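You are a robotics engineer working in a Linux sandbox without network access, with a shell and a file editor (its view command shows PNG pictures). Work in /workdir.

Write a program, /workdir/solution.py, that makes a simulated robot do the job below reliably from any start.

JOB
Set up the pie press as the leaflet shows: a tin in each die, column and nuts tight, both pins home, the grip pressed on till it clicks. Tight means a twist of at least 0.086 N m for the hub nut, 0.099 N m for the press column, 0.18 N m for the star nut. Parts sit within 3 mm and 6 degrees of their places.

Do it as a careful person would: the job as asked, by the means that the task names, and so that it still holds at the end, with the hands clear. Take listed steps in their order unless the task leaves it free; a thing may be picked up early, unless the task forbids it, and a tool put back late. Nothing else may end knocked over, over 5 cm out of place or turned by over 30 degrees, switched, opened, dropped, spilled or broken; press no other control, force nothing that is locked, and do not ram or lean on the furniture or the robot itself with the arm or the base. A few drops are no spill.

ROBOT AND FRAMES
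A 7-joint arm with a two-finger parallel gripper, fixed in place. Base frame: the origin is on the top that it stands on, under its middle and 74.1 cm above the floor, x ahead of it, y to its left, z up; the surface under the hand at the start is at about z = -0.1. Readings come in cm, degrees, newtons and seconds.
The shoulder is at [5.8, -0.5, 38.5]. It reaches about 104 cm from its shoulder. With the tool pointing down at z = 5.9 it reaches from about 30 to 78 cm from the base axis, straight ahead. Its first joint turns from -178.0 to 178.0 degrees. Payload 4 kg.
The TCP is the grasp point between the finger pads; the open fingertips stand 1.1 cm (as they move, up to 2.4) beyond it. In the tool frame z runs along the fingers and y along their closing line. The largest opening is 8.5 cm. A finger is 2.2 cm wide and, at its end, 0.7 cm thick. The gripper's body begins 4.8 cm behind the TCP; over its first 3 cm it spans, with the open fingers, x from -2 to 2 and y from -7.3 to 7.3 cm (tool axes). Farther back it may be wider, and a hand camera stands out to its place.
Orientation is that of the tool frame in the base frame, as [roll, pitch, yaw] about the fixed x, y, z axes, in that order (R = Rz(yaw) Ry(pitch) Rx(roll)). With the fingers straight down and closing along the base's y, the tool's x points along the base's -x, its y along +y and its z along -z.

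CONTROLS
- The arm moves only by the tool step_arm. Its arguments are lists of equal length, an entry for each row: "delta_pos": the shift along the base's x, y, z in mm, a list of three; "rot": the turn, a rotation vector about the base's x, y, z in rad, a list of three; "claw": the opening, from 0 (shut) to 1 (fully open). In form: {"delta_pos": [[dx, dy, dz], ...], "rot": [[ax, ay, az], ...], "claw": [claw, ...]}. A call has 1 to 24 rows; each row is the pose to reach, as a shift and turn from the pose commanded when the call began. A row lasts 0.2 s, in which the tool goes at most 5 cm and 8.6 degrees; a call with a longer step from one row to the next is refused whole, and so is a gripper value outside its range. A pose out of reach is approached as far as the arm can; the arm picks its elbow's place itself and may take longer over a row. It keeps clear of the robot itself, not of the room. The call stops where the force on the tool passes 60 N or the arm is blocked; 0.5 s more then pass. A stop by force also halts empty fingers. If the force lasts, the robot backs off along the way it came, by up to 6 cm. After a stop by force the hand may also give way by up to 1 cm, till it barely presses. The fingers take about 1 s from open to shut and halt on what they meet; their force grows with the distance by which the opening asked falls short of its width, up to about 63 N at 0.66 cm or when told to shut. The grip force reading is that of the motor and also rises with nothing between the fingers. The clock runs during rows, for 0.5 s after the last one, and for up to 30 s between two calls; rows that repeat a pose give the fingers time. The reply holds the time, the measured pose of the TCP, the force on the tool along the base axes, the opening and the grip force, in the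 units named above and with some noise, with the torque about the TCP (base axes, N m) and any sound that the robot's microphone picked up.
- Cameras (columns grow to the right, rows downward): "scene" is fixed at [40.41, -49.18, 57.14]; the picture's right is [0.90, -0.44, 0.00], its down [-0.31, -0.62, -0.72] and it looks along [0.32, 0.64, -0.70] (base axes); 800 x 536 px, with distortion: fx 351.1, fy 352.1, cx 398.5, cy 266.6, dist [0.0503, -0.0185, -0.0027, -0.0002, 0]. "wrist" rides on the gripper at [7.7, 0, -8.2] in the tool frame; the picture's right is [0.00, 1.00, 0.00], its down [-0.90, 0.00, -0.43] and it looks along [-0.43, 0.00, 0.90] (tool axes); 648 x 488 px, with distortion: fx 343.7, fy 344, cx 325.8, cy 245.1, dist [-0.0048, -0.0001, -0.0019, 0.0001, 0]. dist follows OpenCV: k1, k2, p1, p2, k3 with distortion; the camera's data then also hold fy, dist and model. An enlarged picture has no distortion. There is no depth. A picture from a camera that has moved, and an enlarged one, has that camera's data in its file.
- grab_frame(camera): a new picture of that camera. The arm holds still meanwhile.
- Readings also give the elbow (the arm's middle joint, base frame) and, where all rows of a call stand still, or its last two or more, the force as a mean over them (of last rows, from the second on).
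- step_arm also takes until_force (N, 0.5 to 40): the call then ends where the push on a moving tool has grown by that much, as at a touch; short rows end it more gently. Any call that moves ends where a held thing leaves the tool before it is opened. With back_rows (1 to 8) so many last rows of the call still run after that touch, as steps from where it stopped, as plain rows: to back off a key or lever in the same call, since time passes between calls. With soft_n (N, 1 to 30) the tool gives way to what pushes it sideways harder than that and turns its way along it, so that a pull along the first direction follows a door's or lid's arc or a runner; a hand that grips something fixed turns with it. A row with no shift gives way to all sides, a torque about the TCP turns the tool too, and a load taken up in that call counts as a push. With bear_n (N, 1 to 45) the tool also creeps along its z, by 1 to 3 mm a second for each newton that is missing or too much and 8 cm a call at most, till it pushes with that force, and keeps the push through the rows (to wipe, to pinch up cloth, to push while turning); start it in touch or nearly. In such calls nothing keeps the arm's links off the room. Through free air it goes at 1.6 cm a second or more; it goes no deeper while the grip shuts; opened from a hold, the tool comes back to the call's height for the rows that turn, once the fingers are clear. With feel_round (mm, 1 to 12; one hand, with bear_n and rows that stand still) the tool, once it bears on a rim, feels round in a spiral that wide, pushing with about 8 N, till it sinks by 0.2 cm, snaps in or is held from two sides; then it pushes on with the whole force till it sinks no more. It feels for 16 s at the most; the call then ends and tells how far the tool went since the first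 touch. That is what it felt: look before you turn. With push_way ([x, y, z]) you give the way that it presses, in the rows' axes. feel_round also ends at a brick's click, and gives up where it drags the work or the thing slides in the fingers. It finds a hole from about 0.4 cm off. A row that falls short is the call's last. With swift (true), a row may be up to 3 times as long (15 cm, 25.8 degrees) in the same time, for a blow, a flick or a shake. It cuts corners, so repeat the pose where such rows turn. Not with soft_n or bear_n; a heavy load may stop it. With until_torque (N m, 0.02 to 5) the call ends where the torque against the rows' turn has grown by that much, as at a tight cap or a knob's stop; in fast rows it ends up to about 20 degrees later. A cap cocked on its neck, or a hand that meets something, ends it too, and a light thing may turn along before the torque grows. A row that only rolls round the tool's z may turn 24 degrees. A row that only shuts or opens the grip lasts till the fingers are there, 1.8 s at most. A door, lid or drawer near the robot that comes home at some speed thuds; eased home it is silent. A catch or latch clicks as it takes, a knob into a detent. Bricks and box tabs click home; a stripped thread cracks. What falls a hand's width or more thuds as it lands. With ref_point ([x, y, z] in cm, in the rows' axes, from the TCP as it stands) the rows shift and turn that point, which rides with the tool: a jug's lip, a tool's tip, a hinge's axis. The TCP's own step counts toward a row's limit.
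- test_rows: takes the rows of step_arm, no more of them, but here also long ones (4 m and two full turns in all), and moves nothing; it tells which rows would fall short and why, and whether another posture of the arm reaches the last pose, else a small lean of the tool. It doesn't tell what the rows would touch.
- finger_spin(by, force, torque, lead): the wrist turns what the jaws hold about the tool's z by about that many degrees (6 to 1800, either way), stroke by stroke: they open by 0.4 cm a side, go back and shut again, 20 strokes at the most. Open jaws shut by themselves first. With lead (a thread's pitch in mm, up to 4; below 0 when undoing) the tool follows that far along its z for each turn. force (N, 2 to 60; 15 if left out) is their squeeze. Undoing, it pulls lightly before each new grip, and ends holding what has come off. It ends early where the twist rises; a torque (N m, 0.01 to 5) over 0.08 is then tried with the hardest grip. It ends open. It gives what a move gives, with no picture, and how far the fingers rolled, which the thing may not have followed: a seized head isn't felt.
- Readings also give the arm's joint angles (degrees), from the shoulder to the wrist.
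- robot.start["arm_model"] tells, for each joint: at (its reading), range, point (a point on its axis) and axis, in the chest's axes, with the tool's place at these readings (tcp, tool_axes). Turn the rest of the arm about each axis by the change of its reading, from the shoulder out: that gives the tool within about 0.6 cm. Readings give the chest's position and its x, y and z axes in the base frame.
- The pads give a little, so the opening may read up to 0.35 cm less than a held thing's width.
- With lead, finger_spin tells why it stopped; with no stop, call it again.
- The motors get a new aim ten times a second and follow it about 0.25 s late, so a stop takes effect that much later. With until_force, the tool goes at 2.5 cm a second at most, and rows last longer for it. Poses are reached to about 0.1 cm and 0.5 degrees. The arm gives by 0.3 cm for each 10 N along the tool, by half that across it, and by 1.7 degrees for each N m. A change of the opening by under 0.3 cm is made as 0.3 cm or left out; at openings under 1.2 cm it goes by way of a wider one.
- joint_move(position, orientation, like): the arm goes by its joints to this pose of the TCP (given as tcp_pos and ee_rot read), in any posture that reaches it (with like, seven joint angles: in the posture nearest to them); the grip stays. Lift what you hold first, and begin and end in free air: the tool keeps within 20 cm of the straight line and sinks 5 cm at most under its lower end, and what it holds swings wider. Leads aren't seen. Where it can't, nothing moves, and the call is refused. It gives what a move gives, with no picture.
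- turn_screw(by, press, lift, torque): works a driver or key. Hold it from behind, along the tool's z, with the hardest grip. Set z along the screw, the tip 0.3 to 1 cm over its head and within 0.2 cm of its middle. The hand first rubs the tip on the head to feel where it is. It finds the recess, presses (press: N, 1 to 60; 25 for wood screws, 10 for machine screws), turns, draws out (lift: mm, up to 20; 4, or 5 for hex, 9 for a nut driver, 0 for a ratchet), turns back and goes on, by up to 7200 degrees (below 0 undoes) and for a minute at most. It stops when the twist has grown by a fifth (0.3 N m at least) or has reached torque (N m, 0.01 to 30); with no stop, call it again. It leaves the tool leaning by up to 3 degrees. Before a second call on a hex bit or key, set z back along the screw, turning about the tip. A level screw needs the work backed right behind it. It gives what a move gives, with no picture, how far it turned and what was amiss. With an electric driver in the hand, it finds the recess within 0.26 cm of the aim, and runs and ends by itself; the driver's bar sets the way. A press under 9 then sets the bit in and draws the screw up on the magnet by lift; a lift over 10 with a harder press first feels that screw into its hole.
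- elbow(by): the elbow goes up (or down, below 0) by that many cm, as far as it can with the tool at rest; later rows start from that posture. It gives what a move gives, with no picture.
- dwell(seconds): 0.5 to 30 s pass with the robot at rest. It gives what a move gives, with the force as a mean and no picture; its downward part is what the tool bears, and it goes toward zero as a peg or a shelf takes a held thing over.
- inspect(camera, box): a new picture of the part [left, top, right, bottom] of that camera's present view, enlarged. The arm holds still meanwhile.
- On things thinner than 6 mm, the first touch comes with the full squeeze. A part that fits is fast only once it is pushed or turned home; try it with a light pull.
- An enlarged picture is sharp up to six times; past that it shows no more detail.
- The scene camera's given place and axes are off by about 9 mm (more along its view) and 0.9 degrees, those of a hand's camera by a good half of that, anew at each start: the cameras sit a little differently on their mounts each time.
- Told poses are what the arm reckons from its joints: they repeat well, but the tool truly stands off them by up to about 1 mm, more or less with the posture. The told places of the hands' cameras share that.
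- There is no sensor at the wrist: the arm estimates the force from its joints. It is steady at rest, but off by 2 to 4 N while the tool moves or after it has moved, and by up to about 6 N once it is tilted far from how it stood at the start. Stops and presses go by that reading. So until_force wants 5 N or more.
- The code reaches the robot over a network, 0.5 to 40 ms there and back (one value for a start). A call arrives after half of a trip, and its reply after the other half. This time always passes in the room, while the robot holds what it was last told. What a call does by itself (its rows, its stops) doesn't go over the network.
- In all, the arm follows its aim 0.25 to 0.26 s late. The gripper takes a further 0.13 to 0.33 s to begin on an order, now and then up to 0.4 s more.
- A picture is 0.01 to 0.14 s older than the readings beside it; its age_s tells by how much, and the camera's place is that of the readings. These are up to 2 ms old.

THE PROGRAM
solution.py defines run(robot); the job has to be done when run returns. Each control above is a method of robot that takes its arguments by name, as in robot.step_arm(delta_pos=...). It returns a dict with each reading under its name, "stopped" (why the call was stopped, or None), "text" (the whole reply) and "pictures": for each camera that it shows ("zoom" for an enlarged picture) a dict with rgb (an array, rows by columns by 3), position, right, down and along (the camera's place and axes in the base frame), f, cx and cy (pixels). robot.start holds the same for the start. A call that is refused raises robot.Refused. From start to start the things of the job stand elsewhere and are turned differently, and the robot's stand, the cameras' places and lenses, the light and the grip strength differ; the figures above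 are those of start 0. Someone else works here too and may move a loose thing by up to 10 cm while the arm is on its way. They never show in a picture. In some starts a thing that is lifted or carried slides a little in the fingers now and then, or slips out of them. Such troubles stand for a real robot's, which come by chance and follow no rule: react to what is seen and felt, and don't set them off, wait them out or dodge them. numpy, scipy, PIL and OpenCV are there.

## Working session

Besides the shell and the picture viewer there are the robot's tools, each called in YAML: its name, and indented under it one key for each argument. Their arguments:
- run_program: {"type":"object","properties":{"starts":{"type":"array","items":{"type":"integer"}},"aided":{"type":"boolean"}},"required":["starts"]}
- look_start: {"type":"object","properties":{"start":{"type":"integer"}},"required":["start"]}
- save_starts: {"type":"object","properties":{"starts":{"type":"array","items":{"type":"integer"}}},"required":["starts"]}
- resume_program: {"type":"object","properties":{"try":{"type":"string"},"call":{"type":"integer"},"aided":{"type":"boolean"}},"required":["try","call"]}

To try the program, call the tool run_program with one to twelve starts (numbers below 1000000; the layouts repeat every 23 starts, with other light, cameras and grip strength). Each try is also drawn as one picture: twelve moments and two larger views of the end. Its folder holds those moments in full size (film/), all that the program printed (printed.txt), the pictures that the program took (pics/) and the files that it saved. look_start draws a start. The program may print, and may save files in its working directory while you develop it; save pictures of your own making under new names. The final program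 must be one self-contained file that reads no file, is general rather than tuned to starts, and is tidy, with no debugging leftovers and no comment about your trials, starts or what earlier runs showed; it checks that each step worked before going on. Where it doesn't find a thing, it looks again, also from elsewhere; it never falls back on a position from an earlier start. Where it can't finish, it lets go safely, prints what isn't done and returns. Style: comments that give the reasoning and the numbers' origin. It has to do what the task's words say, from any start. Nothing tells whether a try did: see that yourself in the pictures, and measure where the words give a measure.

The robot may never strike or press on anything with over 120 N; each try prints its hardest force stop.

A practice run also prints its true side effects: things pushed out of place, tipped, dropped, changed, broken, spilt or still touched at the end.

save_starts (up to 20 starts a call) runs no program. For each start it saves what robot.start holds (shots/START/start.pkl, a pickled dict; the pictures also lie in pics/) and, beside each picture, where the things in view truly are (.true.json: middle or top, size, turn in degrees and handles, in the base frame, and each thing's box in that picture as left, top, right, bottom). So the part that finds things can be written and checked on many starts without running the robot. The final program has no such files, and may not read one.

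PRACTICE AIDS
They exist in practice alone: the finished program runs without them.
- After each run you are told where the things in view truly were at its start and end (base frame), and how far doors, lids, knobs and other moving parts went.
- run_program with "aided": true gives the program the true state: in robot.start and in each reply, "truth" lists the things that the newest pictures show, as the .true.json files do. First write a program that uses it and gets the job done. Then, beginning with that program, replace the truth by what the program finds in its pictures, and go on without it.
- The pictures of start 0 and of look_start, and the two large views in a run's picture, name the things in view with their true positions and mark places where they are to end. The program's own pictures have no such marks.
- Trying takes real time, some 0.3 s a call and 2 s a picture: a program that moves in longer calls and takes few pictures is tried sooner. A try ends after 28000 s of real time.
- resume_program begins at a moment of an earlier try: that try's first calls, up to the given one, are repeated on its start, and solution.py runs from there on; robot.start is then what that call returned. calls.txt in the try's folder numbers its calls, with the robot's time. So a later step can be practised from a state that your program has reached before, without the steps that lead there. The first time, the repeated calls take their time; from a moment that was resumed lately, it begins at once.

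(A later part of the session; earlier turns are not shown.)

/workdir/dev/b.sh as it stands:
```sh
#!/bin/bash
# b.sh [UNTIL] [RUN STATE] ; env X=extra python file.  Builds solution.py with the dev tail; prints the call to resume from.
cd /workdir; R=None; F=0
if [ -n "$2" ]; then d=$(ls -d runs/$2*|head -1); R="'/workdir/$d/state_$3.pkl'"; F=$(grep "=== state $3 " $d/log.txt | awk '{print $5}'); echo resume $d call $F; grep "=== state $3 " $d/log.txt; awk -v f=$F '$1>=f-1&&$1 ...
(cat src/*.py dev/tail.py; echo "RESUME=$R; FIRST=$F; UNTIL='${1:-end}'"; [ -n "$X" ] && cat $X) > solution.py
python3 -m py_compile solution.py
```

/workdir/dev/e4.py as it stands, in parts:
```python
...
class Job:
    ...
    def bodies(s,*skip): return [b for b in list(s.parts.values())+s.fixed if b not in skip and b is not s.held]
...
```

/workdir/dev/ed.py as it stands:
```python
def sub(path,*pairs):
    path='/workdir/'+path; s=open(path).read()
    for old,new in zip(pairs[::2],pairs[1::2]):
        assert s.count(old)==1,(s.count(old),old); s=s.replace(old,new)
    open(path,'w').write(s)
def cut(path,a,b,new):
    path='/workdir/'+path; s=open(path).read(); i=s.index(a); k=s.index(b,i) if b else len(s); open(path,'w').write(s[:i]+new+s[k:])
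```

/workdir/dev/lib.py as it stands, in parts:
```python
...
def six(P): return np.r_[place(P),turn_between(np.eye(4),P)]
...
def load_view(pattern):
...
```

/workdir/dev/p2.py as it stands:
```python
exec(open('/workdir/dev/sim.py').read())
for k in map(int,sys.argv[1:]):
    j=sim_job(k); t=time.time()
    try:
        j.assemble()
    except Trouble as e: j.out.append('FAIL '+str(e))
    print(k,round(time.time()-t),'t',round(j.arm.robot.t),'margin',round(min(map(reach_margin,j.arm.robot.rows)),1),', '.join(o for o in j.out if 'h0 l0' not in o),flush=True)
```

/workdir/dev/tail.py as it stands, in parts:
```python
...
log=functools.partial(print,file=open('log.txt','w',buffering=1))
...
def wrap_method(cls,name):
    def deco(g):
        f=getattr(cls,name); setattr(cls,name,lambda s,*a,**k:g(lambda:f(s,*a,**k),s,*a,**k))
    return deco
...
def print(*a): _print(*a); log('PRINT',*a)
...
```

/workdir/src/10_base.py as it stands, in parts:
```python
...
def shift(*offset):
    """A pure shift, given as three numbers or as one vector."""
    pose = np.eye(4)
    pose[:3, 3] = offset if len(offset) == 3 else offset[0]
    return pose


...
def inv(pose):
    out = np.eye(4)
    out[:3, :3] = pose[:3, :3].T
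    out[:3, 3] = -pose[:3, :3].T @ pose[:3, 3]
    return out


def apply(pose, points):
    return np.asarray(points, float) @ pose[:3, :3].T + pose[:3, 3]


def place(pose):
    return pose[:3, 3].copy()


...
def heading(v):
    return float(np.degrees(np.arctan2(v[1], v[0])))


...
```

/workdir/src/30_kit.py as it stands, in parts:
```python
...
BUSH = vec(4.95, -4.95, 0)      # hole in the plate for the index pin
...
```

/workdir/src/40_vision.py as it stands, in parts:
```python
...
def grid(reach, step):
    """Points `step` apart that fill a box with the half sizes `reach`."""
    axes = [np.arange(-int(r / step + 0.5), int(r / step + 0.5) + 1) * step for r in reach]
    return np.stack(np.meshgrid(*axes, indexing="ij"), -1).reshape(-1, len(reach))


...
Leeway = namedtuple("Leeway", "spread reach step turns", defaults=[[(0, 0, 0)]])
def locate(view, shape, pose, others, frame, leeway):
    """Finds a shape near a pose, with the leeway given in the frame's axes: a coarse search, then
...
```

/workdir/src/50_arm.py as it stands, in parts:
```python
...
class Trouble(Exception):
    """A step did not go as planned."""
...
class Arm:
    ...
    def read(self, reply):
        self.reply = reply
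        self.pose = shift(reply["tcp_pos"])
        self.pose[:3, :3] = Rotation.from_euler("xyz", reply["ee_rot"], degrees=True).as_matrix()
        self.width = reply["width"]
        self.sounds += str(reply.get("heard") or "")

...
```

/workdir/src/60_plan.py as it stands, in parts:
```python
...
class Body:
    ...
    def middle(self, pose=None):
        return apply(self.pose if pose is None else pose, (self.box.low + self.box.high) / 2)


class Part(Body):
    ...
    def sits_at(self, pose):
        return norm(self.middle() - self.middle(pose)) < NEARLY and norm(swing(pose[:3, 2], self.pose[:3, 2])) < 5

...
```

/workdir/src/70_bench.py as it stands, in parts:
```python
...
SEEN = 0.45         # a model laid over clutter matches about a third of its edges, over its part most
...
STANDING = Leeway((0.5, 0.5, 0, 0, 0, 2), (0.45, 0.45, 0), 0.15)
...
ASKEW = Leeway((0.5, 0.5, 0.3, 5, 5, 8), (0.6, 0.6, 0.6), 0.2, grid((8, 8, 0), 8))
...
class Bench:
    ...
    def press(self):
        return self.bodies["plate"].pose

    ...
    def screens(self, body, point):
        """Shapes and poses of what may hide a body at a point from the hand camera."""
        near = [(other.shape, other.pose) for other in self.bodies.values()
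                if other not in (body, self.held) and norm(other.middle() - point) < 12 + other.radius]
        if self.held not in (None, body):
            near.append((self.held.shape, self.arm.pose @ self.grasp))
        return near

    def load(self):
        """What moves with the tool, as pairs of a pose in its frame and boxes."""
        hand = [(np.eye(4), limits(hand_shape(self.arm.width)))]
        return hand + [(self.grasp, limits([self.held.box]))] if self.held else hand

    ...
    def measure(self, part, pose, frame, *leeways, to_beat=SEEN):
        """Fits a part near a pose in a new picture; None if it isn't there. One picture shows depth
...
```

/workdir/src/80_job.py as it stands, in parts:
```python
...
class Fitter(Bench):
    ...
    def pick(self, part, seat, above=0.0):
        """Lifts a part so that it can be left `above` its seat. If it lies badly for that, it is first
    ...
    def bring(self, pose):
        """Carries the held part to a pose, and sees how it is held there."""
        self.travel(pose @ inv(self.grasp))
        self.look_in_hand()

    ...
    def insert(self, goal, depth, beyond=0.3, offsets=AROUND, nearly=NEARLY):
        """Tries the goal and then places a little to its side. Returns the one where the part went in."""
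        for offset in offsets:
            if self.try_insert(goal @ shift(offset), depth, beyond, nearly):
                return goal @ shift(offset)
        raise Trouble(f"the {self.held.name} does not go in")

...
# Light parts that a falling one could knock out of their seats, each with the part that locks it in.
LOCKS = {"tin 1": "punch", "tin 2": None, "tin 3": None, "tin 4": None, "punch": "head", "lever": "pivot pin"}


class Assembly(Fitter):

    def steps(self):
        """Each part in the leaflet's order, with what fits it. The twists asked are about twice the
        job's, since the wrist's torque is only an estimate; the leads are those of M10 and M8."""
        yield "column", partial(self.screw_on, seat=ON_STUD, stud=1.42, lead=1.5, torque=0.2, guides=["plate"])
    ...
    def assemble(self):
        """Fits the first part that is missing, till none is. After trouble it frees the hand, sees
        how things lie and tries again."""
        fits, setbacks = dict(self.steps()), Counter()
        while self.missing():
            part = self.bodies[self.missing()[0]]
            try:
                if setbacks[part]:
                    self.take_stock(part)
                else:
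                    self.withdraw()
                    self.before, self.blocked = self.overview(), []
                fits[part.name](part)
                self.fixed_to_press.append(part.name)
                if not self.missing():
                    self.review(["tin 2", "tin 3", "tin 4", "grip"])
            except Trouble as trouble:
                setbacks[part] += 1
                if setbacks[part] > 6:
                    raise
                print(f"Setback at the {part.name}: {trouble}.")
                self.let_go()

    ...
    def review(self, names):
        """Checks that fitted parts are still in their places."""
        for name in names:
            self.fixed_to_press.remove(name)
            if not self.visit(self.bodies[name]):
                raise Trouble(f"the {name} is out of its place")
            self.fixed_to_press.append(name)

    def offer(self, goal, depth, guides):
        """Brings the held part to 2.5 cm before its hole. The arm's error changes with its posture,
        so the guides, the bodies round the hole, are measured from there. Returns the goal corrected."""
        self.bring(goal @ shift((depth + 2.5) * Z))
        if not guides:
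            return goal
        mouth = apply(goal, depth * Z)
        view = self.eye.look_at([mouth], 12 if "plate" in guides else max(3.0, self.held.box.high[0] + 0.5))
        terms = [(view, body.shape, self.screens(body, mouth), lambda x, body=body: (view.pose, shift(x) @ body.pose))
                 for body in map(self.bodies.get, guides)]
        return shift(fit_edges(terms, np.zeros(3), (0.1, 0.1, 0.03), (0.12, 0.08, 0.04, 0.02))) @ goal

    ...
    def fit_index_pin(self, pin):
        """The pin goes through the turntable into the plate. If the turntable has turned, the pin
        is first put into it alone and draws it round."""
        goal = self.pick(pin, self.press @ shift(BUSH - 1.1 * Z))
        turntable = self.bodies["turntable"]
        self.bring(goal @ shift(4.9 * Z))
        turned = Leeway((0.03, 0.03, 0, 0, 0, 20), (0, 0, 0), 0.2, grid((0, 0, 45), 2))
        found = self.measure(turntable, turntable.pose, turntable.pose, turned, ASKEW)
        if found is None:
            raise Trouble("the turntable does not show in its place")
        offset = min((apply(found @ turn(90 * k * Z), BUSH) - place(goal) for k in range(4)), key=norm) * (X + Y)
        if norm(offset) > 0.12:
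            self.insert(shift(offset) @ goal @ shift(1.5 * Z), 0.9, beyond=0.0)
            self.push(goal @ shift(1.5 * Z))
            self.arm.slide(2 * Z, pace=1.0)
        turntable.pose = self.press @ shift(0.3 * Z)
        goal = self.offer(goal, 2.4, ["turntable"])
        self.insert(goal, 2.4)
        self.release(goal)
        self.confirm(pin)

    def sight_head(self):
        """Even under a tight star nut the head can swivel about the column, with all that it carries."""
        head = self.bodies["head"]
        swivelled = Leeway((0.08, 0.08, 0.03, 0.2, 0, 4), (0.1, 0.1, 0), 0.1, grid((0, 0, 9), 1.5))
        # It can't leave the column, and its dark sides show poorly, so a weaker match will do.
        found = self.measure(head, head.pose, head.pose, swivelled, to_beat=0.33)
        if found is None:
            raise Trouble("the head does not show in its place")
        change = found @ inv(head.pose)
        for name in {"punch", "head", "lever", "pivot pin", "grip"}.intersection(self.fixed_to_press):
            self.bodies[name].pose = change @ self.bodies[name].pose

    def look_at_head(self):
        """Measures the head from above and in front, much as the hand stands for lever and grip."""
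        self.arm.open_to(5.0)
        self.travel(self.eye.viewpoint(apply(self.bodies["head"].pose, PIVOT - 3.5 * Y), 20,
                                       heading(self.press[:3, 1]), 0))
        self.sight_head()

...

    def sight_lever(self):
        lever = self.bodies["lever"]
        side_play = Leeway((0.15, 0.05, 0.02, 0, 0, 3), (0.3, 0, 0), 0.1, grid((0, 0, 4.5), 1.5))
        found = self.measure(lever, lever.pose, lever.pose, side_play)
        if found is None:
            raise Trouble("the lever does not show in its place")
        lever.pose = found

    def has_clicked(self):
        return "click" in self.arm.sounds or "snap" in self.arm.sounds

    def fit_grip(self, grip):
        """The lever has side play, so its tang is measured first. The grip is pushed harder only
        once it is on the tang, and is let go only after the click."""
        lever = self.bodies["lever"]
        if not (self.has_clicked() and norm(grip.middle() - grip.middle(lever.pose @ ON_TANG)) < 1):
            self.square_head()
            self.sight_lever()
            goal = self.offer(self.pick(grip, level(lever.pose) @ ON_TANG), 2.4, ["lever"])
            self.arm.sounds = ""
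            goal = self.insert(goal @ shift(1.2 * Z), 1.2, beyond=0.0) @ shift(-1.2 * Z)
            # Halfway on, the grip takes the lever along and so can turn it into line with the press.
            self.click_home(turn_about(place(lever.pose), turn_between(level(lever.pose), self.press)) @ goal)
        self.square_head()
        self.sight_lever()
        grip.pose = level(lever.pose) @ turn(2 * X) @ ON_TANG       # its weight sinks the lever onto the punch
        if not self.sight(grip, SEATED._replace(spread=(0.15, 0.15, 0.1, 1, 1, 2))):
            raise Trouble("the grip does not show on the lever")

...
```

```bash
cd /workdir && cat > tmp/t.py <<'EOF'
exec(open('/workdir/dev/lib.py').read())
for d in sorted(glob.glob('/workdir/runs/027_*'))+sorted(glob.glob('/workdir/runs/031_*')):
    fs=sorted(glob.glob(d+'/v*.pkl')); out={}
    for f in fs[-8:]:
        st=pickle.load(open(f,'rb'))[2]
        for t in st['truth'] or []: out[t['name']]=t
    if 'index pin' in out and 'turntable' in out:
        P=inv(st['poses']['plate'])
        print(d[-12:],'board %.1f'%heading(st['poses']['plate'][:3,0]),'tt',out['turntable']['yaw'],out['turntable']['tilt'],'pin',out['index pin']['tilt'],apply(P,out['index pin']['centre'])-apply(P,out['turntable']['centre']))
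for d in sorted(glob.glob('/workdir/runs/038_*')):
    fs=sorted(glob.glob(d+'/v*.pkl'))
    v,_,j=load_view(fs[-1][14:])
    tt=j.bodies['turntable']; pin=j.bodies['index pin']
    P,q=locate(v,tt.shape,tt.pose,j.screens(tt,tt.middle()),tt.pose,Leeway((0.2,0.2,0.05,0.3,0.3,20),(0.1,0.1,0),0.1,grid((0,0,4),1)))
    Q,q2=locate(v,pin.shape,pin.pose,j.screens(pin,pin.middle()),shift(pin.middle()),STANDING)
    print(d[-3:],round(q,2),six(inv(tt.pose)@P),round(q2,2),(place(Q)-place(pin.pose))@j.press[:3,:3])
EOF
python3 tmp/t.py
```

```text
027_start124 board 138.2 tt 139.0 0 pin 0 [ 4.96 -4.95 -1.  ]
027_start125 board 131.1 tt 130.0 1 pin 1 [ 4.94 -4.98 -1.  ]
027_start126 board 128.6 tt 130.0 0 pin 0 [ 4.89 -4.93 -1.1 ]
027_start127 board 132.6 tt 132.0 1 pin 1 [ 4.95 -4.96 -1.  ]
027_start128 board 134.4 tt 134.0 0 pin 0 [ 4.86 -4.9  -1.  ]
027_start129 board 133.0 tt 133.0 1 pin 1 [ 4.98 -4.92 -1.  ]
027_start130 board 136.0 tt 136.0 0 pin 0 [ 5.  -4.9 -1. ]
027_start131 board 132.2 tt 132.0 0 pin 0 [ 4.91 -4.86 -1.1 ]
027_start132 board 138.7 tt 138.0 1 pin 1 [ 4.92 -4.99 -1.  ]
027_start133 board 131.4 tt 131.0 1 pin 1 [ 4.92 -5.   -1.  ]
027_start134 board 139.8 tt 140.0 0 pin 0 [ 4.9  -5.02 -0.9 ]
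027_start135 board 137.5 tt 138.0 0 pin 0 [ 4.95 -4.95 -1.  ]
031_start136 board 137.7 tt 140.0 0 pin 11 [ 5.23 -4.7  -0.9 ]
031_start137 board 135.0 tt 135.0 1 pin 1 [ 4.88 -5.02 -1.  ]
031_start138 board 130.4 tt 130.0 0 pin 0 [ 4.94 -4.99 -1.  ]
031_start139 board 142.0 tt 142.0 0 pin 0 [ 4.88 -4.94 -1.  ]
031_start140 board 140.5 tt 139.0 0 pin 0 [ 4.92 -5.02 -1.  ]
031_start141 board 131.4 tt 132.0 0 pin 0 [ 13.55 -12.6   -1.6 ]
031_start142 board 137.1 tt 137.0 1 pin 1 [ 4.91 -4.99 -1.  ]
031_start143 board 140.3 tt 140.0 0 pin 0 [ 4.87 -4.93 -1.1 ]
031_start144 board 138.1 tt 139.0 0 pin 0 [ 5.04 -5.02 -1.  ]
031_start145 board 131.5 tt 131.0 1 pin 1 [ 4.91 -5.01 -1.  ]
031_start146 board 136.1 tt 136.0 0 pin 0 [ 5.   -4.91 -1.  ]
031_start147 board 138.2 tt 137.0 0 pin 0 [ 4.89 -5.02 -1.  ]
160 0.94 [-0.07 -0.05  0.09 -0.29 -0.06  1.44] 0.66 [0.03 0.05 0.  ]
161 0.97 [-0.01 -0.    0.04 -0.33 -0.1   0.56] 0.81 [0.06 0.06 0.  ]
162 0.96 [-0.03  0.    0.08 -0.15 -0.04 -0.19] 0.83 [0.01 0.   0.  ]
163 0.97 [ 0.01  0.    0.03 -0.18 -0.05 -0.42] 0.8 [0.02 0.03 0.  ]
164 0.97 [-0.02  0.02 -0.01 -0.16 -0.13 -0.56] 0.9 [-0.03 -0.    0.  ]
165 0.97 [-0.02 -0.01  0.07 -0.11 -0.13  0.61] 0.76 [0.04 0.03 0.  ]
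166 0.96 [-0.    0.    0.05  0.01  0.08 -0.1 ] 0.8 [0.06 0.02 0.  ]
167 0.97 [-0.02 -0.05  0.06 -0.45 -0.11 -0.12] 0.73 [-0.    0.02  0.  ]
168 0.97 [-0.01 -0.01  0.01 -0.25  0.11 -0.26] 0.79 [ 0.03 -0.01  0.  ]
169 0.97 [-0.02 -0.02  0.08 -0.37 -0.09 -1.07] 0.73 [-0.02 -0.02  0.  ]
170 0.97 [-0.01 -0.02  0.07 -0.27 -0.03  0.36] 0.78 [0.03 0.01 0.  ]
171 0.95 [-0.01 -0.03  0.05 -0.23 -0.15 -0.17] 0.73 [ 0.04 -0.    0.  ]
```

```bash
cd /workdir && grep -n "index pin\|PRINT\|turntable" runs/031_start136/log.txt | cut -c1-200 | tail -42; cat > tmp/t.py <<'EOF'
exec(open('/workdir/dev/lib.py').read())
last=None
for f in sorted(glob.glob('/workdir/runs/031_start136/v*.pkl')):
    st=pickle.load(open(f,'rb'))[2]
    o={t['name']:t for t in st['truth'] or []}
    if 'index pin' in o and 'turntable' in o:
        cur=(o['index pin']['tilt'],o['turntable']['yaw'])
        if cur!=last: print(f[-22:],cur,o['index pin']['centre']); last=cur
EOF
python3 tmp/t.py
```

```text
128: FOUND turntable [-20.56   4.04   1.8 ] ax[-0.2   0.06  0.98] T[-0.03 -0.03 -0.04] tilt 12 yaw 141.0
129:take turntable hold 0 lean 31 twist -8 cost 7.0 load 0.94 call 253
130: s48 turntable [0.88] [-0.01 -0.02  0.   -0.   -0.    0.04] T[-0.03 -0.05 -0.04] tilt 12 yaw 141.0
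132: h49 turntable [0.87] [ 0.08  0.02  0.   -0.56  0.09  1.  ] T[-0.02  0.02 -0.02] tilt 13 yaw 139.0
133: h50 turntable [0.91] [-0.01  0.03  0.   -0.22 -0.07  0.2 ] T[-0.02 -0.06 -0.03] tilt 0 yaw 138.0
136: h52 turntable [0.94] [ 0.02 -0.01 -0.02 -0.04 -0.02 -0.  ] T[-0.04 -0.03 -0.08] tilt 0 yaw 138.0
137: s53 turntable [0.94] [-0.   -0.05  0.05  0.02  0.03 -0.07] T[-0.04 -0.04 -0.07] tilt 0 yaw 138.0
140:=== state turntable call 279 t 604.6 real 639
146:PRINT Setback at the hub nut: the hub nut is not in the fingers.
163:PRINT Setback at the hub nut: the hub nut is not in the fingers.
192:take index pin hold 0 lean 0 twist 31 cost 1.5 load 0.81 call 377
193: s75 index pin [0.91] [ 0.02  0.03  0.    0.    0.   -0.  ] T[-0.03  0.09  0.  ] tilt 0 yaw 138.0
195: h76 index pin [0.75, 0.76, 0.76] [ 0.02  0.   -0.01  0.01  0.11  0.  ] T[-0.03  0.03 -0.05] tilt 0 yaw 138.0
196:NOTE injected drop index pin row 5
197:PRINT Setback at the index pin: the index pin is not in the fingers.
200:  !moved 396 index pin [22.49 -5.86 -0.95] 90 21.0
204:SEARCH index pin call 398 lost [ 4.92 -4.94  5.9 ] ax[ 0.01 -0.    1.  ]
207: FOUND index pin [22.45 -5.85 -0.95] ax[ 0.89 -0.45 -0.  ] T[ 0.04 -0.    0.  ] tilt 90 yaw 21.0
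212:take index pin hold 1 lean 15 twist 86 cost 18.7 load 0.71 call 408
213: s82 index pin [0.94] [-0.01  0.02 -0.   -0.   -0.    0.12] T[0.02 0.01 0.  ] tilt 90 yaw 21.0
215: h83 index pin [0.66, 0.78, 0.79] [ 0.02 -0.02  0.    0.02  0.    0.09] WIDE [ 0.01 -0.02  0.    0.22  0.04  0.82] T[-0.11  0.05 -0.05] tilt 90 yaw 20.0
218: h84 index pin [0.81, 0.84] [ 0.01  0.07  0.01 -0.03  0.14 -0.09] T[-0.09  0.02 -0.06] tilt 0 yaw -93.0
219: s85 turntable [0.84] [-0.09  0.07  0.    0.    0.   -0.41] T[-0.1  -0.09  0.  ] tilt 0 yaw 137.0
220: h86 index pin [0.82] [ 0.01 -0.02  0.01 -0.02  0.07 -0.07] T[-0.05  0.02 -0.07] tilt 0 yaw -93.0
223: h88 index pin [0.83] [ 0.02  0.    0.   -0.   -0.03 -0.  ] T[-0.03  0.02 -0.08] tilt 0 yaw -93.0
224: s89 index pin [0.95] [-0.1  -0.04  0.01 -0.    0.01 -0.  ] T[-0.05 -0.06 -0.07] tilt 0 yaw -92.0
257:PRINT Setback at the die 3: the die 3 is not in the fingers.
326:PRINT Setback at the tin 3: the tin 3 is not in the fingers.
353:PRINT Setback at the tin 4: the tin 4 is not in the fingers.
395:PRINT Setback at the punch: the punch is not in the fingers.
427:PRINT Setback at the head: the head is not in the fingers.
445:PRINT Setback at the head: the head is not in the fingers.
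485:PRINT Setback at the lever: the lever is not in the fingers.
511:PRINT Setback at the lever: the hand did not arrive (stopped in row 14: the arm was blocked (upper arm on something outside); the commanded pose is now the measured one).
543:PRINT Setback at the star nut: the star nut is not in the fingers.
575:PRINT Setback at the pivot pin: the pivot pin is not in the fingers.
598:PRINT Setback at the pivot pin: the grip is not in the fingers.
620:PRINT Setback at the pivot pin: the pivot pin is not in the fingers.
691:PRINT Setback at the pivot pin: the pivot pin does not go in.
777:PRINT Setback at the pivot pin: the hand did not arrive ().
801:PRINT Setback at the pivot pin: the lever is out of its place.
817:PRINT Setback at the lever: the lever is not in the fingers.
rt136/v001_scolumn.pkl (0, 138.0) [63.0, 17.0, 3.4]
36/v044_hturntable.pkl (0, 136.0) [63.0, 17.0, 3.4]
tart136/v045_scene.pkl (0, 141.0) [63.0, 17.0, 3.4]
36/v049_hturntable.pkl (0, 139.0) [63.0, 17.0, 3.4]
36/v050_hturntable.pkl (0, 138.0) [63.0, 17.0, 3.4]
tart136/v063_scene.pkl (0, 137.0) [63.0, 17.0, 3.4]
tart136/v077_scene.pkl (90, 137.0) [51.9, 18.2, 1.9]
136/v084_hindexpin.pkl (0, 137.0) [64.2, 5.6, 8.7]
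136/v089_sindexpin.pkl (0, 139.0) [64.2, 5.7, 3.8]
tart136/v094_hdie1.pkl (1, 139.0) [64.2, 5.7, 3.9]
tart136/v100_hdie2.pkl (1, 138.0) [64.2, 5.7, 3.9]
tart136/v101_sdie2.pkl (1, 139.0) [64.2, 5.7, 4.0]
tart136/v112_hdie3.pkl (1, 138.0) [64.2, 5.7, 3.9]
tart136/v118_hdie4.pkl (0, 138.0) [64.3, 5.7, 3.8]
136/v249_hpivotpin.pkl (2, 140.0) [64.1, 5.7, 3.9]
136/v250_hpivotpin.pkl (3, 140.0) [64.1, 5.7, 3.9]
136/v252_hpivotpin.pkl (4, 140.0) [64.1, 5.7, 3.9]
136/v255_hpivotpin.pkl (6, 140.0) [64.1, 5.7, 4.0]
136/v258_hpivotpin.pkl (7, 140.0) [64.0, 5.6, 4.0]
136/v261_hpivotpin.pkl (9, 140.0) [64.0, 5.6, 4.0]
136/v264_hpivotpin.pkl (10, 140.0) [64.0, 5.6, 4.0]
136/v267_hpivotpin.pkl (11, 140.0) [64.0, 5.6, 4.0]
136/v273_hpivotpin.pkl (12, 140.0) [63.9, 5.6, 4.1]
tart136/v274_scene.pkl (11, 140.0) [64.0, 5.6, 4.0]
136/v295_hpivotpin.pkl (12, 140.0) [63.9, 5.6, 4.0]
136/v296_hpivotpin.pkl (11, 140.0) [64.0, 5.6, 4.0]
136/v298_hpivotpin.pkl (12, 140.0) [63.9, 5.6, 4.1]
136/v304_hpivotpin.pkl (13, 140.0) [63.9, 5.6, 4.1]
136/v305_hpivotpin.pkl (12, 140.0) [63.9, 5.6, 4.1]
136/v307_hpivotpin.pkl (13, 140.0) [63.9, 5.6, 4.1]
136/v308_hpivotpin.pkl (12, 140.0) [63.9, 5.6, 4.1]
136/v310_hpivotpin.pkl (13, 140.0) [63.9, 5.6, 4.1]
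136/v311_hpivotpin.pkl (12, 140.0) [63.9, 5.6, 4.1]
136/v313_hpivotpin.pkl (13, 140.0) [63.9, 5.6, 4.1]
136/v314_hpivotpin.pkl (12, 140.0) [63.9, 5.6, 4.1]
136/v316_hpivotpin.pkl (13, 140.0) [63.9, 5.6, 4.1]
tart136/v317_scene.pkl (12, 140.0) [63.9, 5.6, 4.1]
tart136/v335_scene.pkl (11, 140.0) [64.0, 5.7, 4.0]
```

```bash
cd /workdir && grep -H "PRINT" runs/037_*/log.txt | grep -v "set up" | cut -c1-150; for d in runs/03[78]_*; do echo -n "${d: -3} "; grep -A1 "visit tin" $d/log.txt | grep "^ s" | head -3 | sed -E 's/^ s[0-9]+ tin . \[[^]]*\] //' | cut -c1-22 | tr '\n' '|'; echo; done; grep -h -B3 -A12 "askew" runs/037_*/log.txt | cut -c1-200
```

```text
runs/037_start148/log.txt:PRINT Setback at the sleeve: the sleeve is not in the fingers.
runs/037_start148/log.txt:PRINT Setback at the turntable: the turntable is not in the fingers.
runs/037_start148/log.txt:PRINT Setback at the tin 3: the tin 3 sits askew.
runs/037_start149/log.txt:PRINT Setback at the hub nut: the hub nut is not in the fingers.
runs/037_start149/log.txt:PRINT Setback at the die 1: the die 1 is not in the fingers.
runs/037_start151/log.txt:PRINT Setback at the turntable: the turntable is not in the fingers.
runs/037_start155/log.txt:PRINT Setback at the turntable: the turntable is not in the fingers.
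runs/037_start155/log.txt:PRINT Setback at the die 3: the die 3 is not in the fingers.
runs/037_start156/log.txt:PRINT Setback at the die 3: the die 3 is not in the fingers.
runs/037_start156/log.txt:PRINT Setback at the lever: the lever is not in the fingers.
148 [-0.01  0.03  0.    0.|[ 0.1  -0.05  0.    0.|[ 0.19 -0.06  0.    0.|
149 [-0.01 -0.07 -0.    0.|[ 0.04  0.07 -0.    0.|[ 0.03 -0.02 -0.    0.|
150 [-0.03  0.02  0.    0.|[-0.01  0.02  0.    0.|[-0.01 -0.11  0.    0.|
151 [-0.03 -0.07  0.    0.|[ 0.08 -0.07  0.    0.|[ 0.06 -0.02  0.    0.|
152 [ 0.01 -0.03  0.    0.|[-0.02 -0.04  0.    0.|[-0.04 -0.03  0.    0.|
153 [ 0.01 -0.01  0.    0.|[ 0.06 -0.1   0.    0.|[-0.06 -0.03  0.    0.|
154 [ 0.07 -0.05  0.    0.|[-0.06 -0.01  0.    0.|[0.01 0.01 0.   0.   0|
155 [ 0.04 -0.1   0.    0.|[ 0.22 -0.05  0.    0.|[-0.   -0.02  0.    0.|
156 [-0.06 -0.09  0.    0.|[ 0.05 -0.06  0.    0.|[0.06 0.07 0.   0.   0|
157 [-0.   -0.04  0.    0.|[-0.02 -0.08  0.    0.|[ 0.07 -0.01  0.    0.|
158 [ 0.12 -0.06 -0.    0.|[-0.09  0.05 -0.    0.|[-0.04 -0.06 -0.    0.|
159 [-0.02 -0.01  0.    0.|[-0.03  0.02  0.    0.|[ 0.06 -0.    0.    0.|
160 [ 0.02  0.01  0.    0.|[-0.07  0.04  0.    0.|[-0.05 -0.26  0.    0.|
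161 [ 0.01  0.04  0.    0.|[-0.05 -0.04  0.    0.|[-0.09 -0.21  0.    0.|
162 [ 0.12  0.08  0.    0.|[-0.    0.01  0.    0.|[-0.07  0.02  0.    0.|
163 [-0.02 -0.05  0.    0.|[ 0.05 -0.1   0.    0.|[0.04 0.01 0.   0.   0|
164 [-0.06 -0.05  0.    0.|[0.04 0.02 0.   0.   0|[ 0.02 -0.03  0.    0.|
165 [ 0.03  0.01  0.    0.|[-0.01  0.08  0.    0.|[ 0.09 -0.07  0.    0.|
166 [ 0.01 -0.01  0.    0.|[ 0.01 -0.03  0.    0.|[-0.01 -0.04  0.    0.|
167 [ 0.03 -0.09  0.    0.|[-0.03 -0.02  0.    0.|[ 0.08 -0.1   0.    0.|
168 [-0.06 -0.07 -0.    0.|[ 0.11 -0.05 -0.    0.|[ 0.03  0.03 -0.    0.|
169 [-0.1  -0.04  0.    0.|[ 0.04 -0.11  0.    0.|[0.04 0.04 0.   0.   0|
170 [-0.02  0.04  0.    0.|[-0.02  0.02  0.    0.|[ 0.05  0.04  0.    0.|
171 [-0.11  0.02  0.    0.|[-0.03  0.02  0.    0.|[-0.03 -0.08  0.    0.|
 push [ 0.01 -0.02  0.03]  dF [ 1.04 -0.41  0.2 ] 4.8 16.0 call 457
 h90 tin 3 [0.8, 0.81] [-0.03 -0.05 -0.01  0.13 -0.03  0.  ] 
 s91 tin 3 [0.9] [ 0.29  0.06 -0.   -0.01  0.11  0.03] 
PRINT Setback at the tin 3: the tin 3 sits askew.
LET GO call 461
  !call 464 joint_move {} [26.0, 28.4, 33.1, 79.4, -15.4, 76.6, 97.2] [24.49, 8.29, 75.29]
 plate 0.97 [-0.02  0.01  0.02] 
=== state c468 call 468 t 1071.7 real 1403
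 HINTS92 [  2. -12.  -1.]0.99 [ 1. -7.  3.]0.97 [ 40. -15.  -1.]0.98 [ 45. -18.  -3.]0.67 [  3. -18.  -3.]0.16
SEARCH tin 3 call 469 lost [-0.15 -5.66  2.73] ax[-0. -0.  1.]
  g93 [  2.   -12.    -1.25] [0.89 0.89 0.89 0.73] [-0.17 -5.55  2.6 ] ax[-0.   -0.02  1.  ]  cpu 5
  x94 0.79  
 FOUND tin 3 [-0.15 -5.62  2.71] ax[-0. -0.  1.] 
take tin 3 hold 1 lean 0 twist 30 cost 4.3 load 0.83 call 474
 s95 tin 3 [0.86] [ 0.03  0.02 -0.   -0.    0.    0.14] 
 gripped 5.05 24.9 [0.7, 0.4, 0.3] [ 13  65  39  67 -41  60  54]
```

```bash
cd /workdir && cat > tmp/e.py <<'EOF'
import sys; sys.path.insert(0,'/workdir/dev')
from ed import *
f='src/80_job.py'
sub(f,
'''"lever": "pivot pin"}

''','''"lever": "pivot pin"}
# What a part takes along when it turns within its play.
RIDERS = {"turntable": [f"{kind} {k}" for kind in ("die", "tin") for k in range(1, 5)],
          "head": ["punch", "lever", "pivot pin", "grip"], "lever": ["grip"]}
SWIVELLED = Leeway((0.08, 0.08, 0.03, 0.2, 0, 4), (0.1, 0.1, 0), 0.1, grid((0, 0, 9), 1.5))
SIDE_PLAY = Leeway((0.15, 0.05, 0.02, 0, 0, 3), (0.3, 0, 0), 0.1, grid((0, 0, 4.5), 1.5))

''',
'''                    self.review(["tin 2", "tin 3", "tin 4", "grip"])
''','''                    self.last_check()
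''',
'''    def offer(self, goal, depth, guides):''','''    def last_check(self):
        """Looks again at what nothing locks in. The index pin leaves the turntable 1.5 degrees of
        play, and the tins' places turn with it."""
        with suppress(Trouble):
            self.follow("turntable", SWIVELLED)
        self.review(["index pin", "tin 2", "tin 3", "tin 4", "grip"])

    def follow(self, name, leeway, to_beat=SEEN):
        """Measures a fitted part that has play in its seat."""
        part = self.bodies[name]
        found = self.measure(part, part.pose, part.pose, leeway, to_beat=to_beat)
        if found is None:
            raise Trouble(f"the {name} does not show in its place")
        self.note_pose(part, found)

    def note_pose(self, part, pose):
        change = pose @ inv(part.pose)
        for name in {part.name, *RIDERS[part.name]}.intersection(self.fixed_to_press):
            self.bodies[name].pose = change @ self.bodies[name].pose

    def offer(self, goal, depth, guides):''',
'''        goal = self.pick(pin, self.press @ shift(BUSH - 1.1 * Z))
        turntable = self.bodies["turntable"]
        self.bring(goal @ shift(4.9 * Z))
        turned = Leeway((0.03, 0.03, 0, 0, 0, 20), (0, 0, 0), 0.2, grid((0, 0, 45), 2))
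        found = self.measure(turntable, turntable.pose, turntable.pose, turned, ASKEW)
        if found is None:
            raise Trouble("the turntable does not show in its place")
''','''        seat, turntable = self.press @ shift(BUSH - 1.1 * Z), self.bodies["turntable"]
        if pin.sits_at(seat):
            return
        goal = self.pick(pin, seat)
        self.bring(goal @ shift(4.9 * Z))
        turned = Leeway((0.03, 0.03, 0, 0, 0, 20), (0, 0, 0), 0.2, grid((0, 0, 45), 2))
        found = self.measure(turntable, turntable.pose, turntable.pose, turned, ASKEW)
        if found is None:
            raise Trouble("the turntable does not show in its place")
''',
'''        turntable.pose = self.press @ shift(0.3 * Z)
''','''        self.note_pose(turntable, self.press @ shift(0.3 * Z))
''')
cut(f,'''        head = self.bodies["head"]
        swivelled =''','    def look_at_head','''        # It can't leave the column, and its dark sides show poorly, so a weaker match will do.
        self.follow("head", SWIVELLED, to_beat=0.33)

''')
cut(f,'    def sight_lever','    def has_clicked','')
s=open('/workdir/'+f).read().replace('self.sight_lever()','self.follow("lever", SIDE_PLAY)'); open('/workdir/'+f,'w').write(s)
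EOF
python3 tmp/e.py; awk 'length>120' src/*.py; diff old/src_038/80_job.py src/80_job.py; cat > tmp/t.py <<'EOF'
exec(open('/workdir/dev/lib.py').read())
for d in sorted(glob.glob('/workdir/runs/038_*')):
    f=sorted(glob.glob(d+'/v*sgrip.pkl'))[1]
    v,_,j=load_view(f[14:]); tt=j.bodies['turntable']
    P,q=locate(v,tt.shape,tt.pose,j.screens(tt,tt.middle()),tt.pose,SWIVELLED)
    print(f[-24:],round(q,2),six(inv(tt.pose)@P))
EOF
python3 tmp/t.py; timeout 500 python3 dev/p2.py 2 | tail -3
```

```text
191a192,196
> # What a part takes along when it turns within its play.
> RIDERS = {"turntable": [f"{kind} {k}" for kind in ("die", "tin") for k in range(1, 5)],
>           "head": ["punch", "lever", "pivot pin", "grip"], "lever": ["grip"]}
> SWIVELLED = Leeway((0.08, 0.08, 0.03, 0.2, 0, 4), (0.1, 0.1, 0), 0.1, grid((0, 0, 9), 1.5))
> SIDE_PLAY = Leeway((0.15, 0.05, 0.02, 0, 0, 3), (0.3, 0, 0), 0.1, grid((0, 0, 4.5), 1.5))
237c242
<                     self.review(["tin 2", "tin 3", "tin 4", "grip"])
---
>                     self.last_check()
264a270,289
>     def last_check(self):
>         """Looks again at what nothing locks in. The index pin leaves the turntable 1.5 degrees of
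>         play, and the tins' places turn with it."""
>         with suppress(Trouble):
>             self.follow("turntable", SWIVELLED)
>         self.review(["index pin", "tin 2", "tin 3", "tin 4", "grip"])
> 
>     def follow(self, name, leeway, to_beat=SEEN):
>         """Measures a fitted part that has play in its seat."""
>         part = self.bodies[name]
>         found = self.measure(part, part.pose, part.pose, leeway, to_beat=to_beat)
>         if found is None:
>             raise Trouble(f"the {name} does not show in its place")
>         self.note_pose(part, found)
> 
>     def note_pose(self, part, pose):
>         change = pose @ inv(part.pose)
>         for name in {part.name, *RIDERS[part.name]}.intersection(self.fixed_to_press):
>             self.bodies[name].pose = change @ self.bodies[name].pose
> 
323,324c348,351
<         goal = self.pick(pin, self.press @ shift(BUSH - 1.1 * Z))
<         turntable = self.bodies["turntable"]
---
>         seat, turntable = self.press @ shift(BUSH - 1.1 * Z), self.bodies["turntable"]
>         if pin.sits_at(seat):
>             return
>         goal = self.pick(pin, seat)
335c362
<         turntable.pose = self.press @ shift(0.3 * Z)
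---
>         self.note_pose(turntable, self.press @ shift(0.3 * Z))
343,344d369
<         head = self.bodies["head"]
<         swivelled = Leeway((0.08, 0.08, 0.03, 0.2, 0, 4), (0.1, 0.1, 0), 0.1, grid((0, 0, 9), 1.5))
346,351c371
<         found = self.measure(head, head.pose, head.pose, swivelled, to_beat=0.33)
<         if found is None:
<             raise Trouble("the head does not show in its place")
<         change = found @ inv(head.pose)
<         for name in {"punch", "head", "lever", "pivot pin", "grip"}.intersection(self.fixed_to_press):
<             self.bodies[name].pose = change @ self.bodies[name].pose
---
>         self.follow("head", SWIVELLED, to_beat=0.33)
408,415d427
<     def sight_lever(self):
<         lever = self.bodies["lever"]
<         side_play = Leeway((0.15, 0.05, 0.02, 0, 0, 3), (0.3, 0, 0), 0.1, grid((0, 0, 4.5), 1.5))
<         found = self.measure(lever, lever.pose, lever.pose, side_play)
<         if found is None:
<             raise Trouble("the lever does not show in its place")
<         lever.pose = found
< 
425c437
<             self.sight_lever()
---
>             self.follow("lever", SIDE_PLAY)
432c444
<         self.sight_lever()
---
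>         self.follow("lever", SIDE_PLAY)
_start160/v139_sgrip.pkl 0.95 [-0.02 -0.04  0.09 -0.17  0.    1.29]
_start161/v134_sgrip.pkl 0.95 [ 0.02 -0.01  0.05 -0.2  -0.    0.56]
_start162/v130_sgrip.pkl 0.94 [-0.03 -0.    0.07 -0.14 -0.   -0.19]
_start163/v122_sgrip.pkl 0.95 [ 0.02 -0.01  0.03 -0.13 -0.   -0.42]
_start164/v123_sgrip.pkl 0.91 [ 0.02  0.01 -0.02 -0.11 -0.   -0.58]
_start165/v122_sgrip.pkl 0.96 [-0.01 -0.01  0.05 -0.08 -0.    0.61]
_start166/v122_sgrip.pkl 0.94 [-0.01  0.    0.    0.01 -0.   -0.14]
_start167/v122_sgrip.pkl 0.96 [ 0.   -0.    0.05 -0.31 -0.   -0.1 ]
_start168/v124_sgrip.pkl 0.9 [ 0.02  0.01  0.02 -0.13 -0.   -0.27]
_start169/v123_sgrip.pkl 0.93 [ 0.    0.    0.02 -0.19  0.   -1.06]
_start170/v136_sgrip.pkl 0.0 [0. 0. 0. 0. 0. 0.]
_start171/v122_sgrip.pkl 0.95 [-0.01 -0.01  0.06 -0.21  0.   -0.1 ]
2 26 t 602 margin 1.7 turntable:h0 l55>55 t-3 c14, die 1:h0 l10>10 t125 c3, die 2:h0 l25>25 t3 c6, die 3:h0 l40>40 t-4 c13, die 4:h0 l60>60 t-1 c19
```

```bash
cd /workdir && cat dev/drop.py; cat dev/ev.py; grep -h -B1 "PRINT Setback.*not in the fingers" runs/03[78]_*/log.txt | grep -o "stopped in row [0-9]*" | tr '\n' ' '; grep -h "^SEARCH\|^ FOUND" runs/038_*/log.txt | cut -c1-110
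```

```text
# practice only: opens the fingers early in the first carry of chosen parts, to exercise the recovery
FIRSTS=globals().get('FIRSTS',[0,0,0,6,14,14]); BUDGET=globals().get('BUDGET',5400)
def prepare(j):
    rng=np.random.default_rng(int(abs(j.board[0,3])*1e4)); names=[n for n,_ in j.steps()]; first=rng.choice(FIRSTS)
    todo={n for n in names[first:] if n[:3] not in('die','tin') or rng.uniform()<.4}; log('DROPS',first,sorted(todo))
    bring=j.bring; spy=j.arm.robot; armed=[0]
    def b(pose):
        if j.held.name in todo: todo.remove(j.held.name); armed[0]=1
        return bring(pose)
    j.bring=b; step=spy.__getattr__('step_arm')
    def step_arm(delta_pos,rot,claw,**o):
        if time.time()-T0>BUDGET: raise Enough()
        if not armed[0]: return step(delta_pos=delta_pos,rot=rot,claw=claw,**o)
        armed[0]=0; k=int(min(rng.triangular(0,3,13),max(0,len(claw)-6))); n=min(len(claw),k+4); log('NOTE injected drop',j.held.name,'row',k)
        step(delta_pos=delta_pos[:n],rot=rot[:n],claw=claw[:k]+[min(1,(j.hold.width+.6)/8.5)]*(n-k))
        r=step(delta_pos=[[0,0,0]],rot=[[0,0,0]],claw=claw[:1]); r['stopped']='the held thing left the tool'; return r
    spy.step_arm=step_arm
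# events in the logs of a batch:  ev.py RUN [stop-pattern]
import sys,glob,re
for d in sorted(glob.glob(f'/workdir/runs/{sys.argv[1]}*')):
    try: L=[re.sub(' +',' ',l.rstrip()).replace('[ ','[') for l in open(d+'/log.txt')]
    except OSError: continue
    print('##',d.split('/')[-1],L[-1][:60]); pushes=0; part=''
    for l in L:
        if len(sys.argv)>2 and sys.argv[2] in l: break
        if l.startswith('take'): pushes=0; part=l
        if l.startswith(' push'): pushes+=1
        if l.startswith('===') and pushes>(2 if 'lever' in l or 'grip' in l else 1): print(' pushes',pushes,l[10:])
        show=any(k in l for k in('PRINT','SEARCH','FOUND','!moved','NONE','Error','NOTE')) or ('!call' in l and not any(k in l for k in('joint_move {}','elbow {}',"spin {'fingers",'torque asked',"'snap'}")))
        m=re.search(r'WIDE \[(.*?)\]',l)
        if m:
            v=[abs(float(x)) for x in m[1].split()]; show|=max(v[:3])>.22 or max(v[3:5])>2.5
        m=re.search(r'^ [hs]\d.* T\[(.*?)\]',l)
        if m: show|=max(abs(float(x)) for x in m[1].split())>.2
        if show: print(l.replace("'stopped': 'stopped in ","").replace('; the commanded pose is now the measured one','').replace('out of reach, approached as far as the arm can','OOR').replace(' (1 is at the shoulder)','')[:190])
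stopped in row 5 stopped in row 6 stopped in row 7 stopped in row 7 stopped in row 6 stopped in row 6 stopped in row 1 stopped in row 2 stopped in row 6 stopped in row 7 stopped in row 7 stopped in row 11 stopped in row 7 stopped in row 5 stopped in row 8 SEARCH die 2 call 225 lost [-21.  -12.5  -0.4] ax[0. 0. 1.]
 FOUND die 2 [-21.68  -3.94  -0.41] ax[-0.  0.  1.] 
SEARCH die 4 call 327 lost [-29.53  -9.79   2.97] ax[0. 0. 1.]
 FOUND die 4 [-35.12 -11.19  -0.41] ax[-0. -0.  1.] 
SEARCH tin 4 call 671 lost [ 5.4  -0.01  2.73] ax[0. 0. 1.]
 FOUND tin 4 [5.25 0.26 2.74] ax[0. 0. 1.] 
SEARCH tin 4 call 717 lost [5.28 0.25 2.75] ax[0. 0. 1.]
 FOUND tin 4 [5.26 0.27 2.74] ax[-0.    0.01  1.  ] 
SEARCH turntable call 135 lost [-22.69   3.97   6.49] ax[-0. -0.  1.]
 FOUND turntable [-26.35   4.53   0.74] ax[-0. -0.  1.] 
SEARCH star nut call 542 lost [21.84 11.56  2.33] ax[0.   0.01 1.  ]
 FOUND star nut [27.25 11.41 -0.86] ax[-0. -0.  1.] 
SEARCH turntable call 133 lost [-32.43   5.59   3.83] ax[0. 0. 1.]
 FOUND turntable [-32.47   5.56   0.79] ax[ 0. -0.  1.] 
SEARCH turntable call 135 lost [-24.99   4.16   5.18] ax[ 0. -0.  1.]
 FOUND turntable [-28.81   4.92   1.4 ] ax[ 0.17 -0.03  0.98] 
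SEARCH tin 3 call 414 lost [ 26.99 -10.74   2.52] ax[ 0.   -0.01  1.  ]
 FOUND tin 3 [ 31.31 -11.52  -0.67] ax[0. 0. 1.] 
```

```bash
cd /workdir && cat > dev/pin.py <<'EOF'
# practice only: makes the last check reject the index pin once, to exercise its re-seating
FAKE=[0]
@wrap_method(Assembly,'last_check')
def _(f,s):
    if FAKE[0]==0: FAKE[0]=1; log('NOTE faking pin')
    return f()
@wrap_method(Part,'sits_at')
def _(f,s,pose): return f() and not (FAKE[0]==1 and s.name=='index pin')
@wrap_method(Fitter,'lift')
def _(f,s):
    if FAKE[0]==1: FAKE[0]=2
    return f()
FIRSTS=[0,0,6,14,14,20]
EOF
cat dev/pin.py dev/drop.py > tmp/x.py; X=tmp/x.py dev/b.sh
```

```text
(no output)
```

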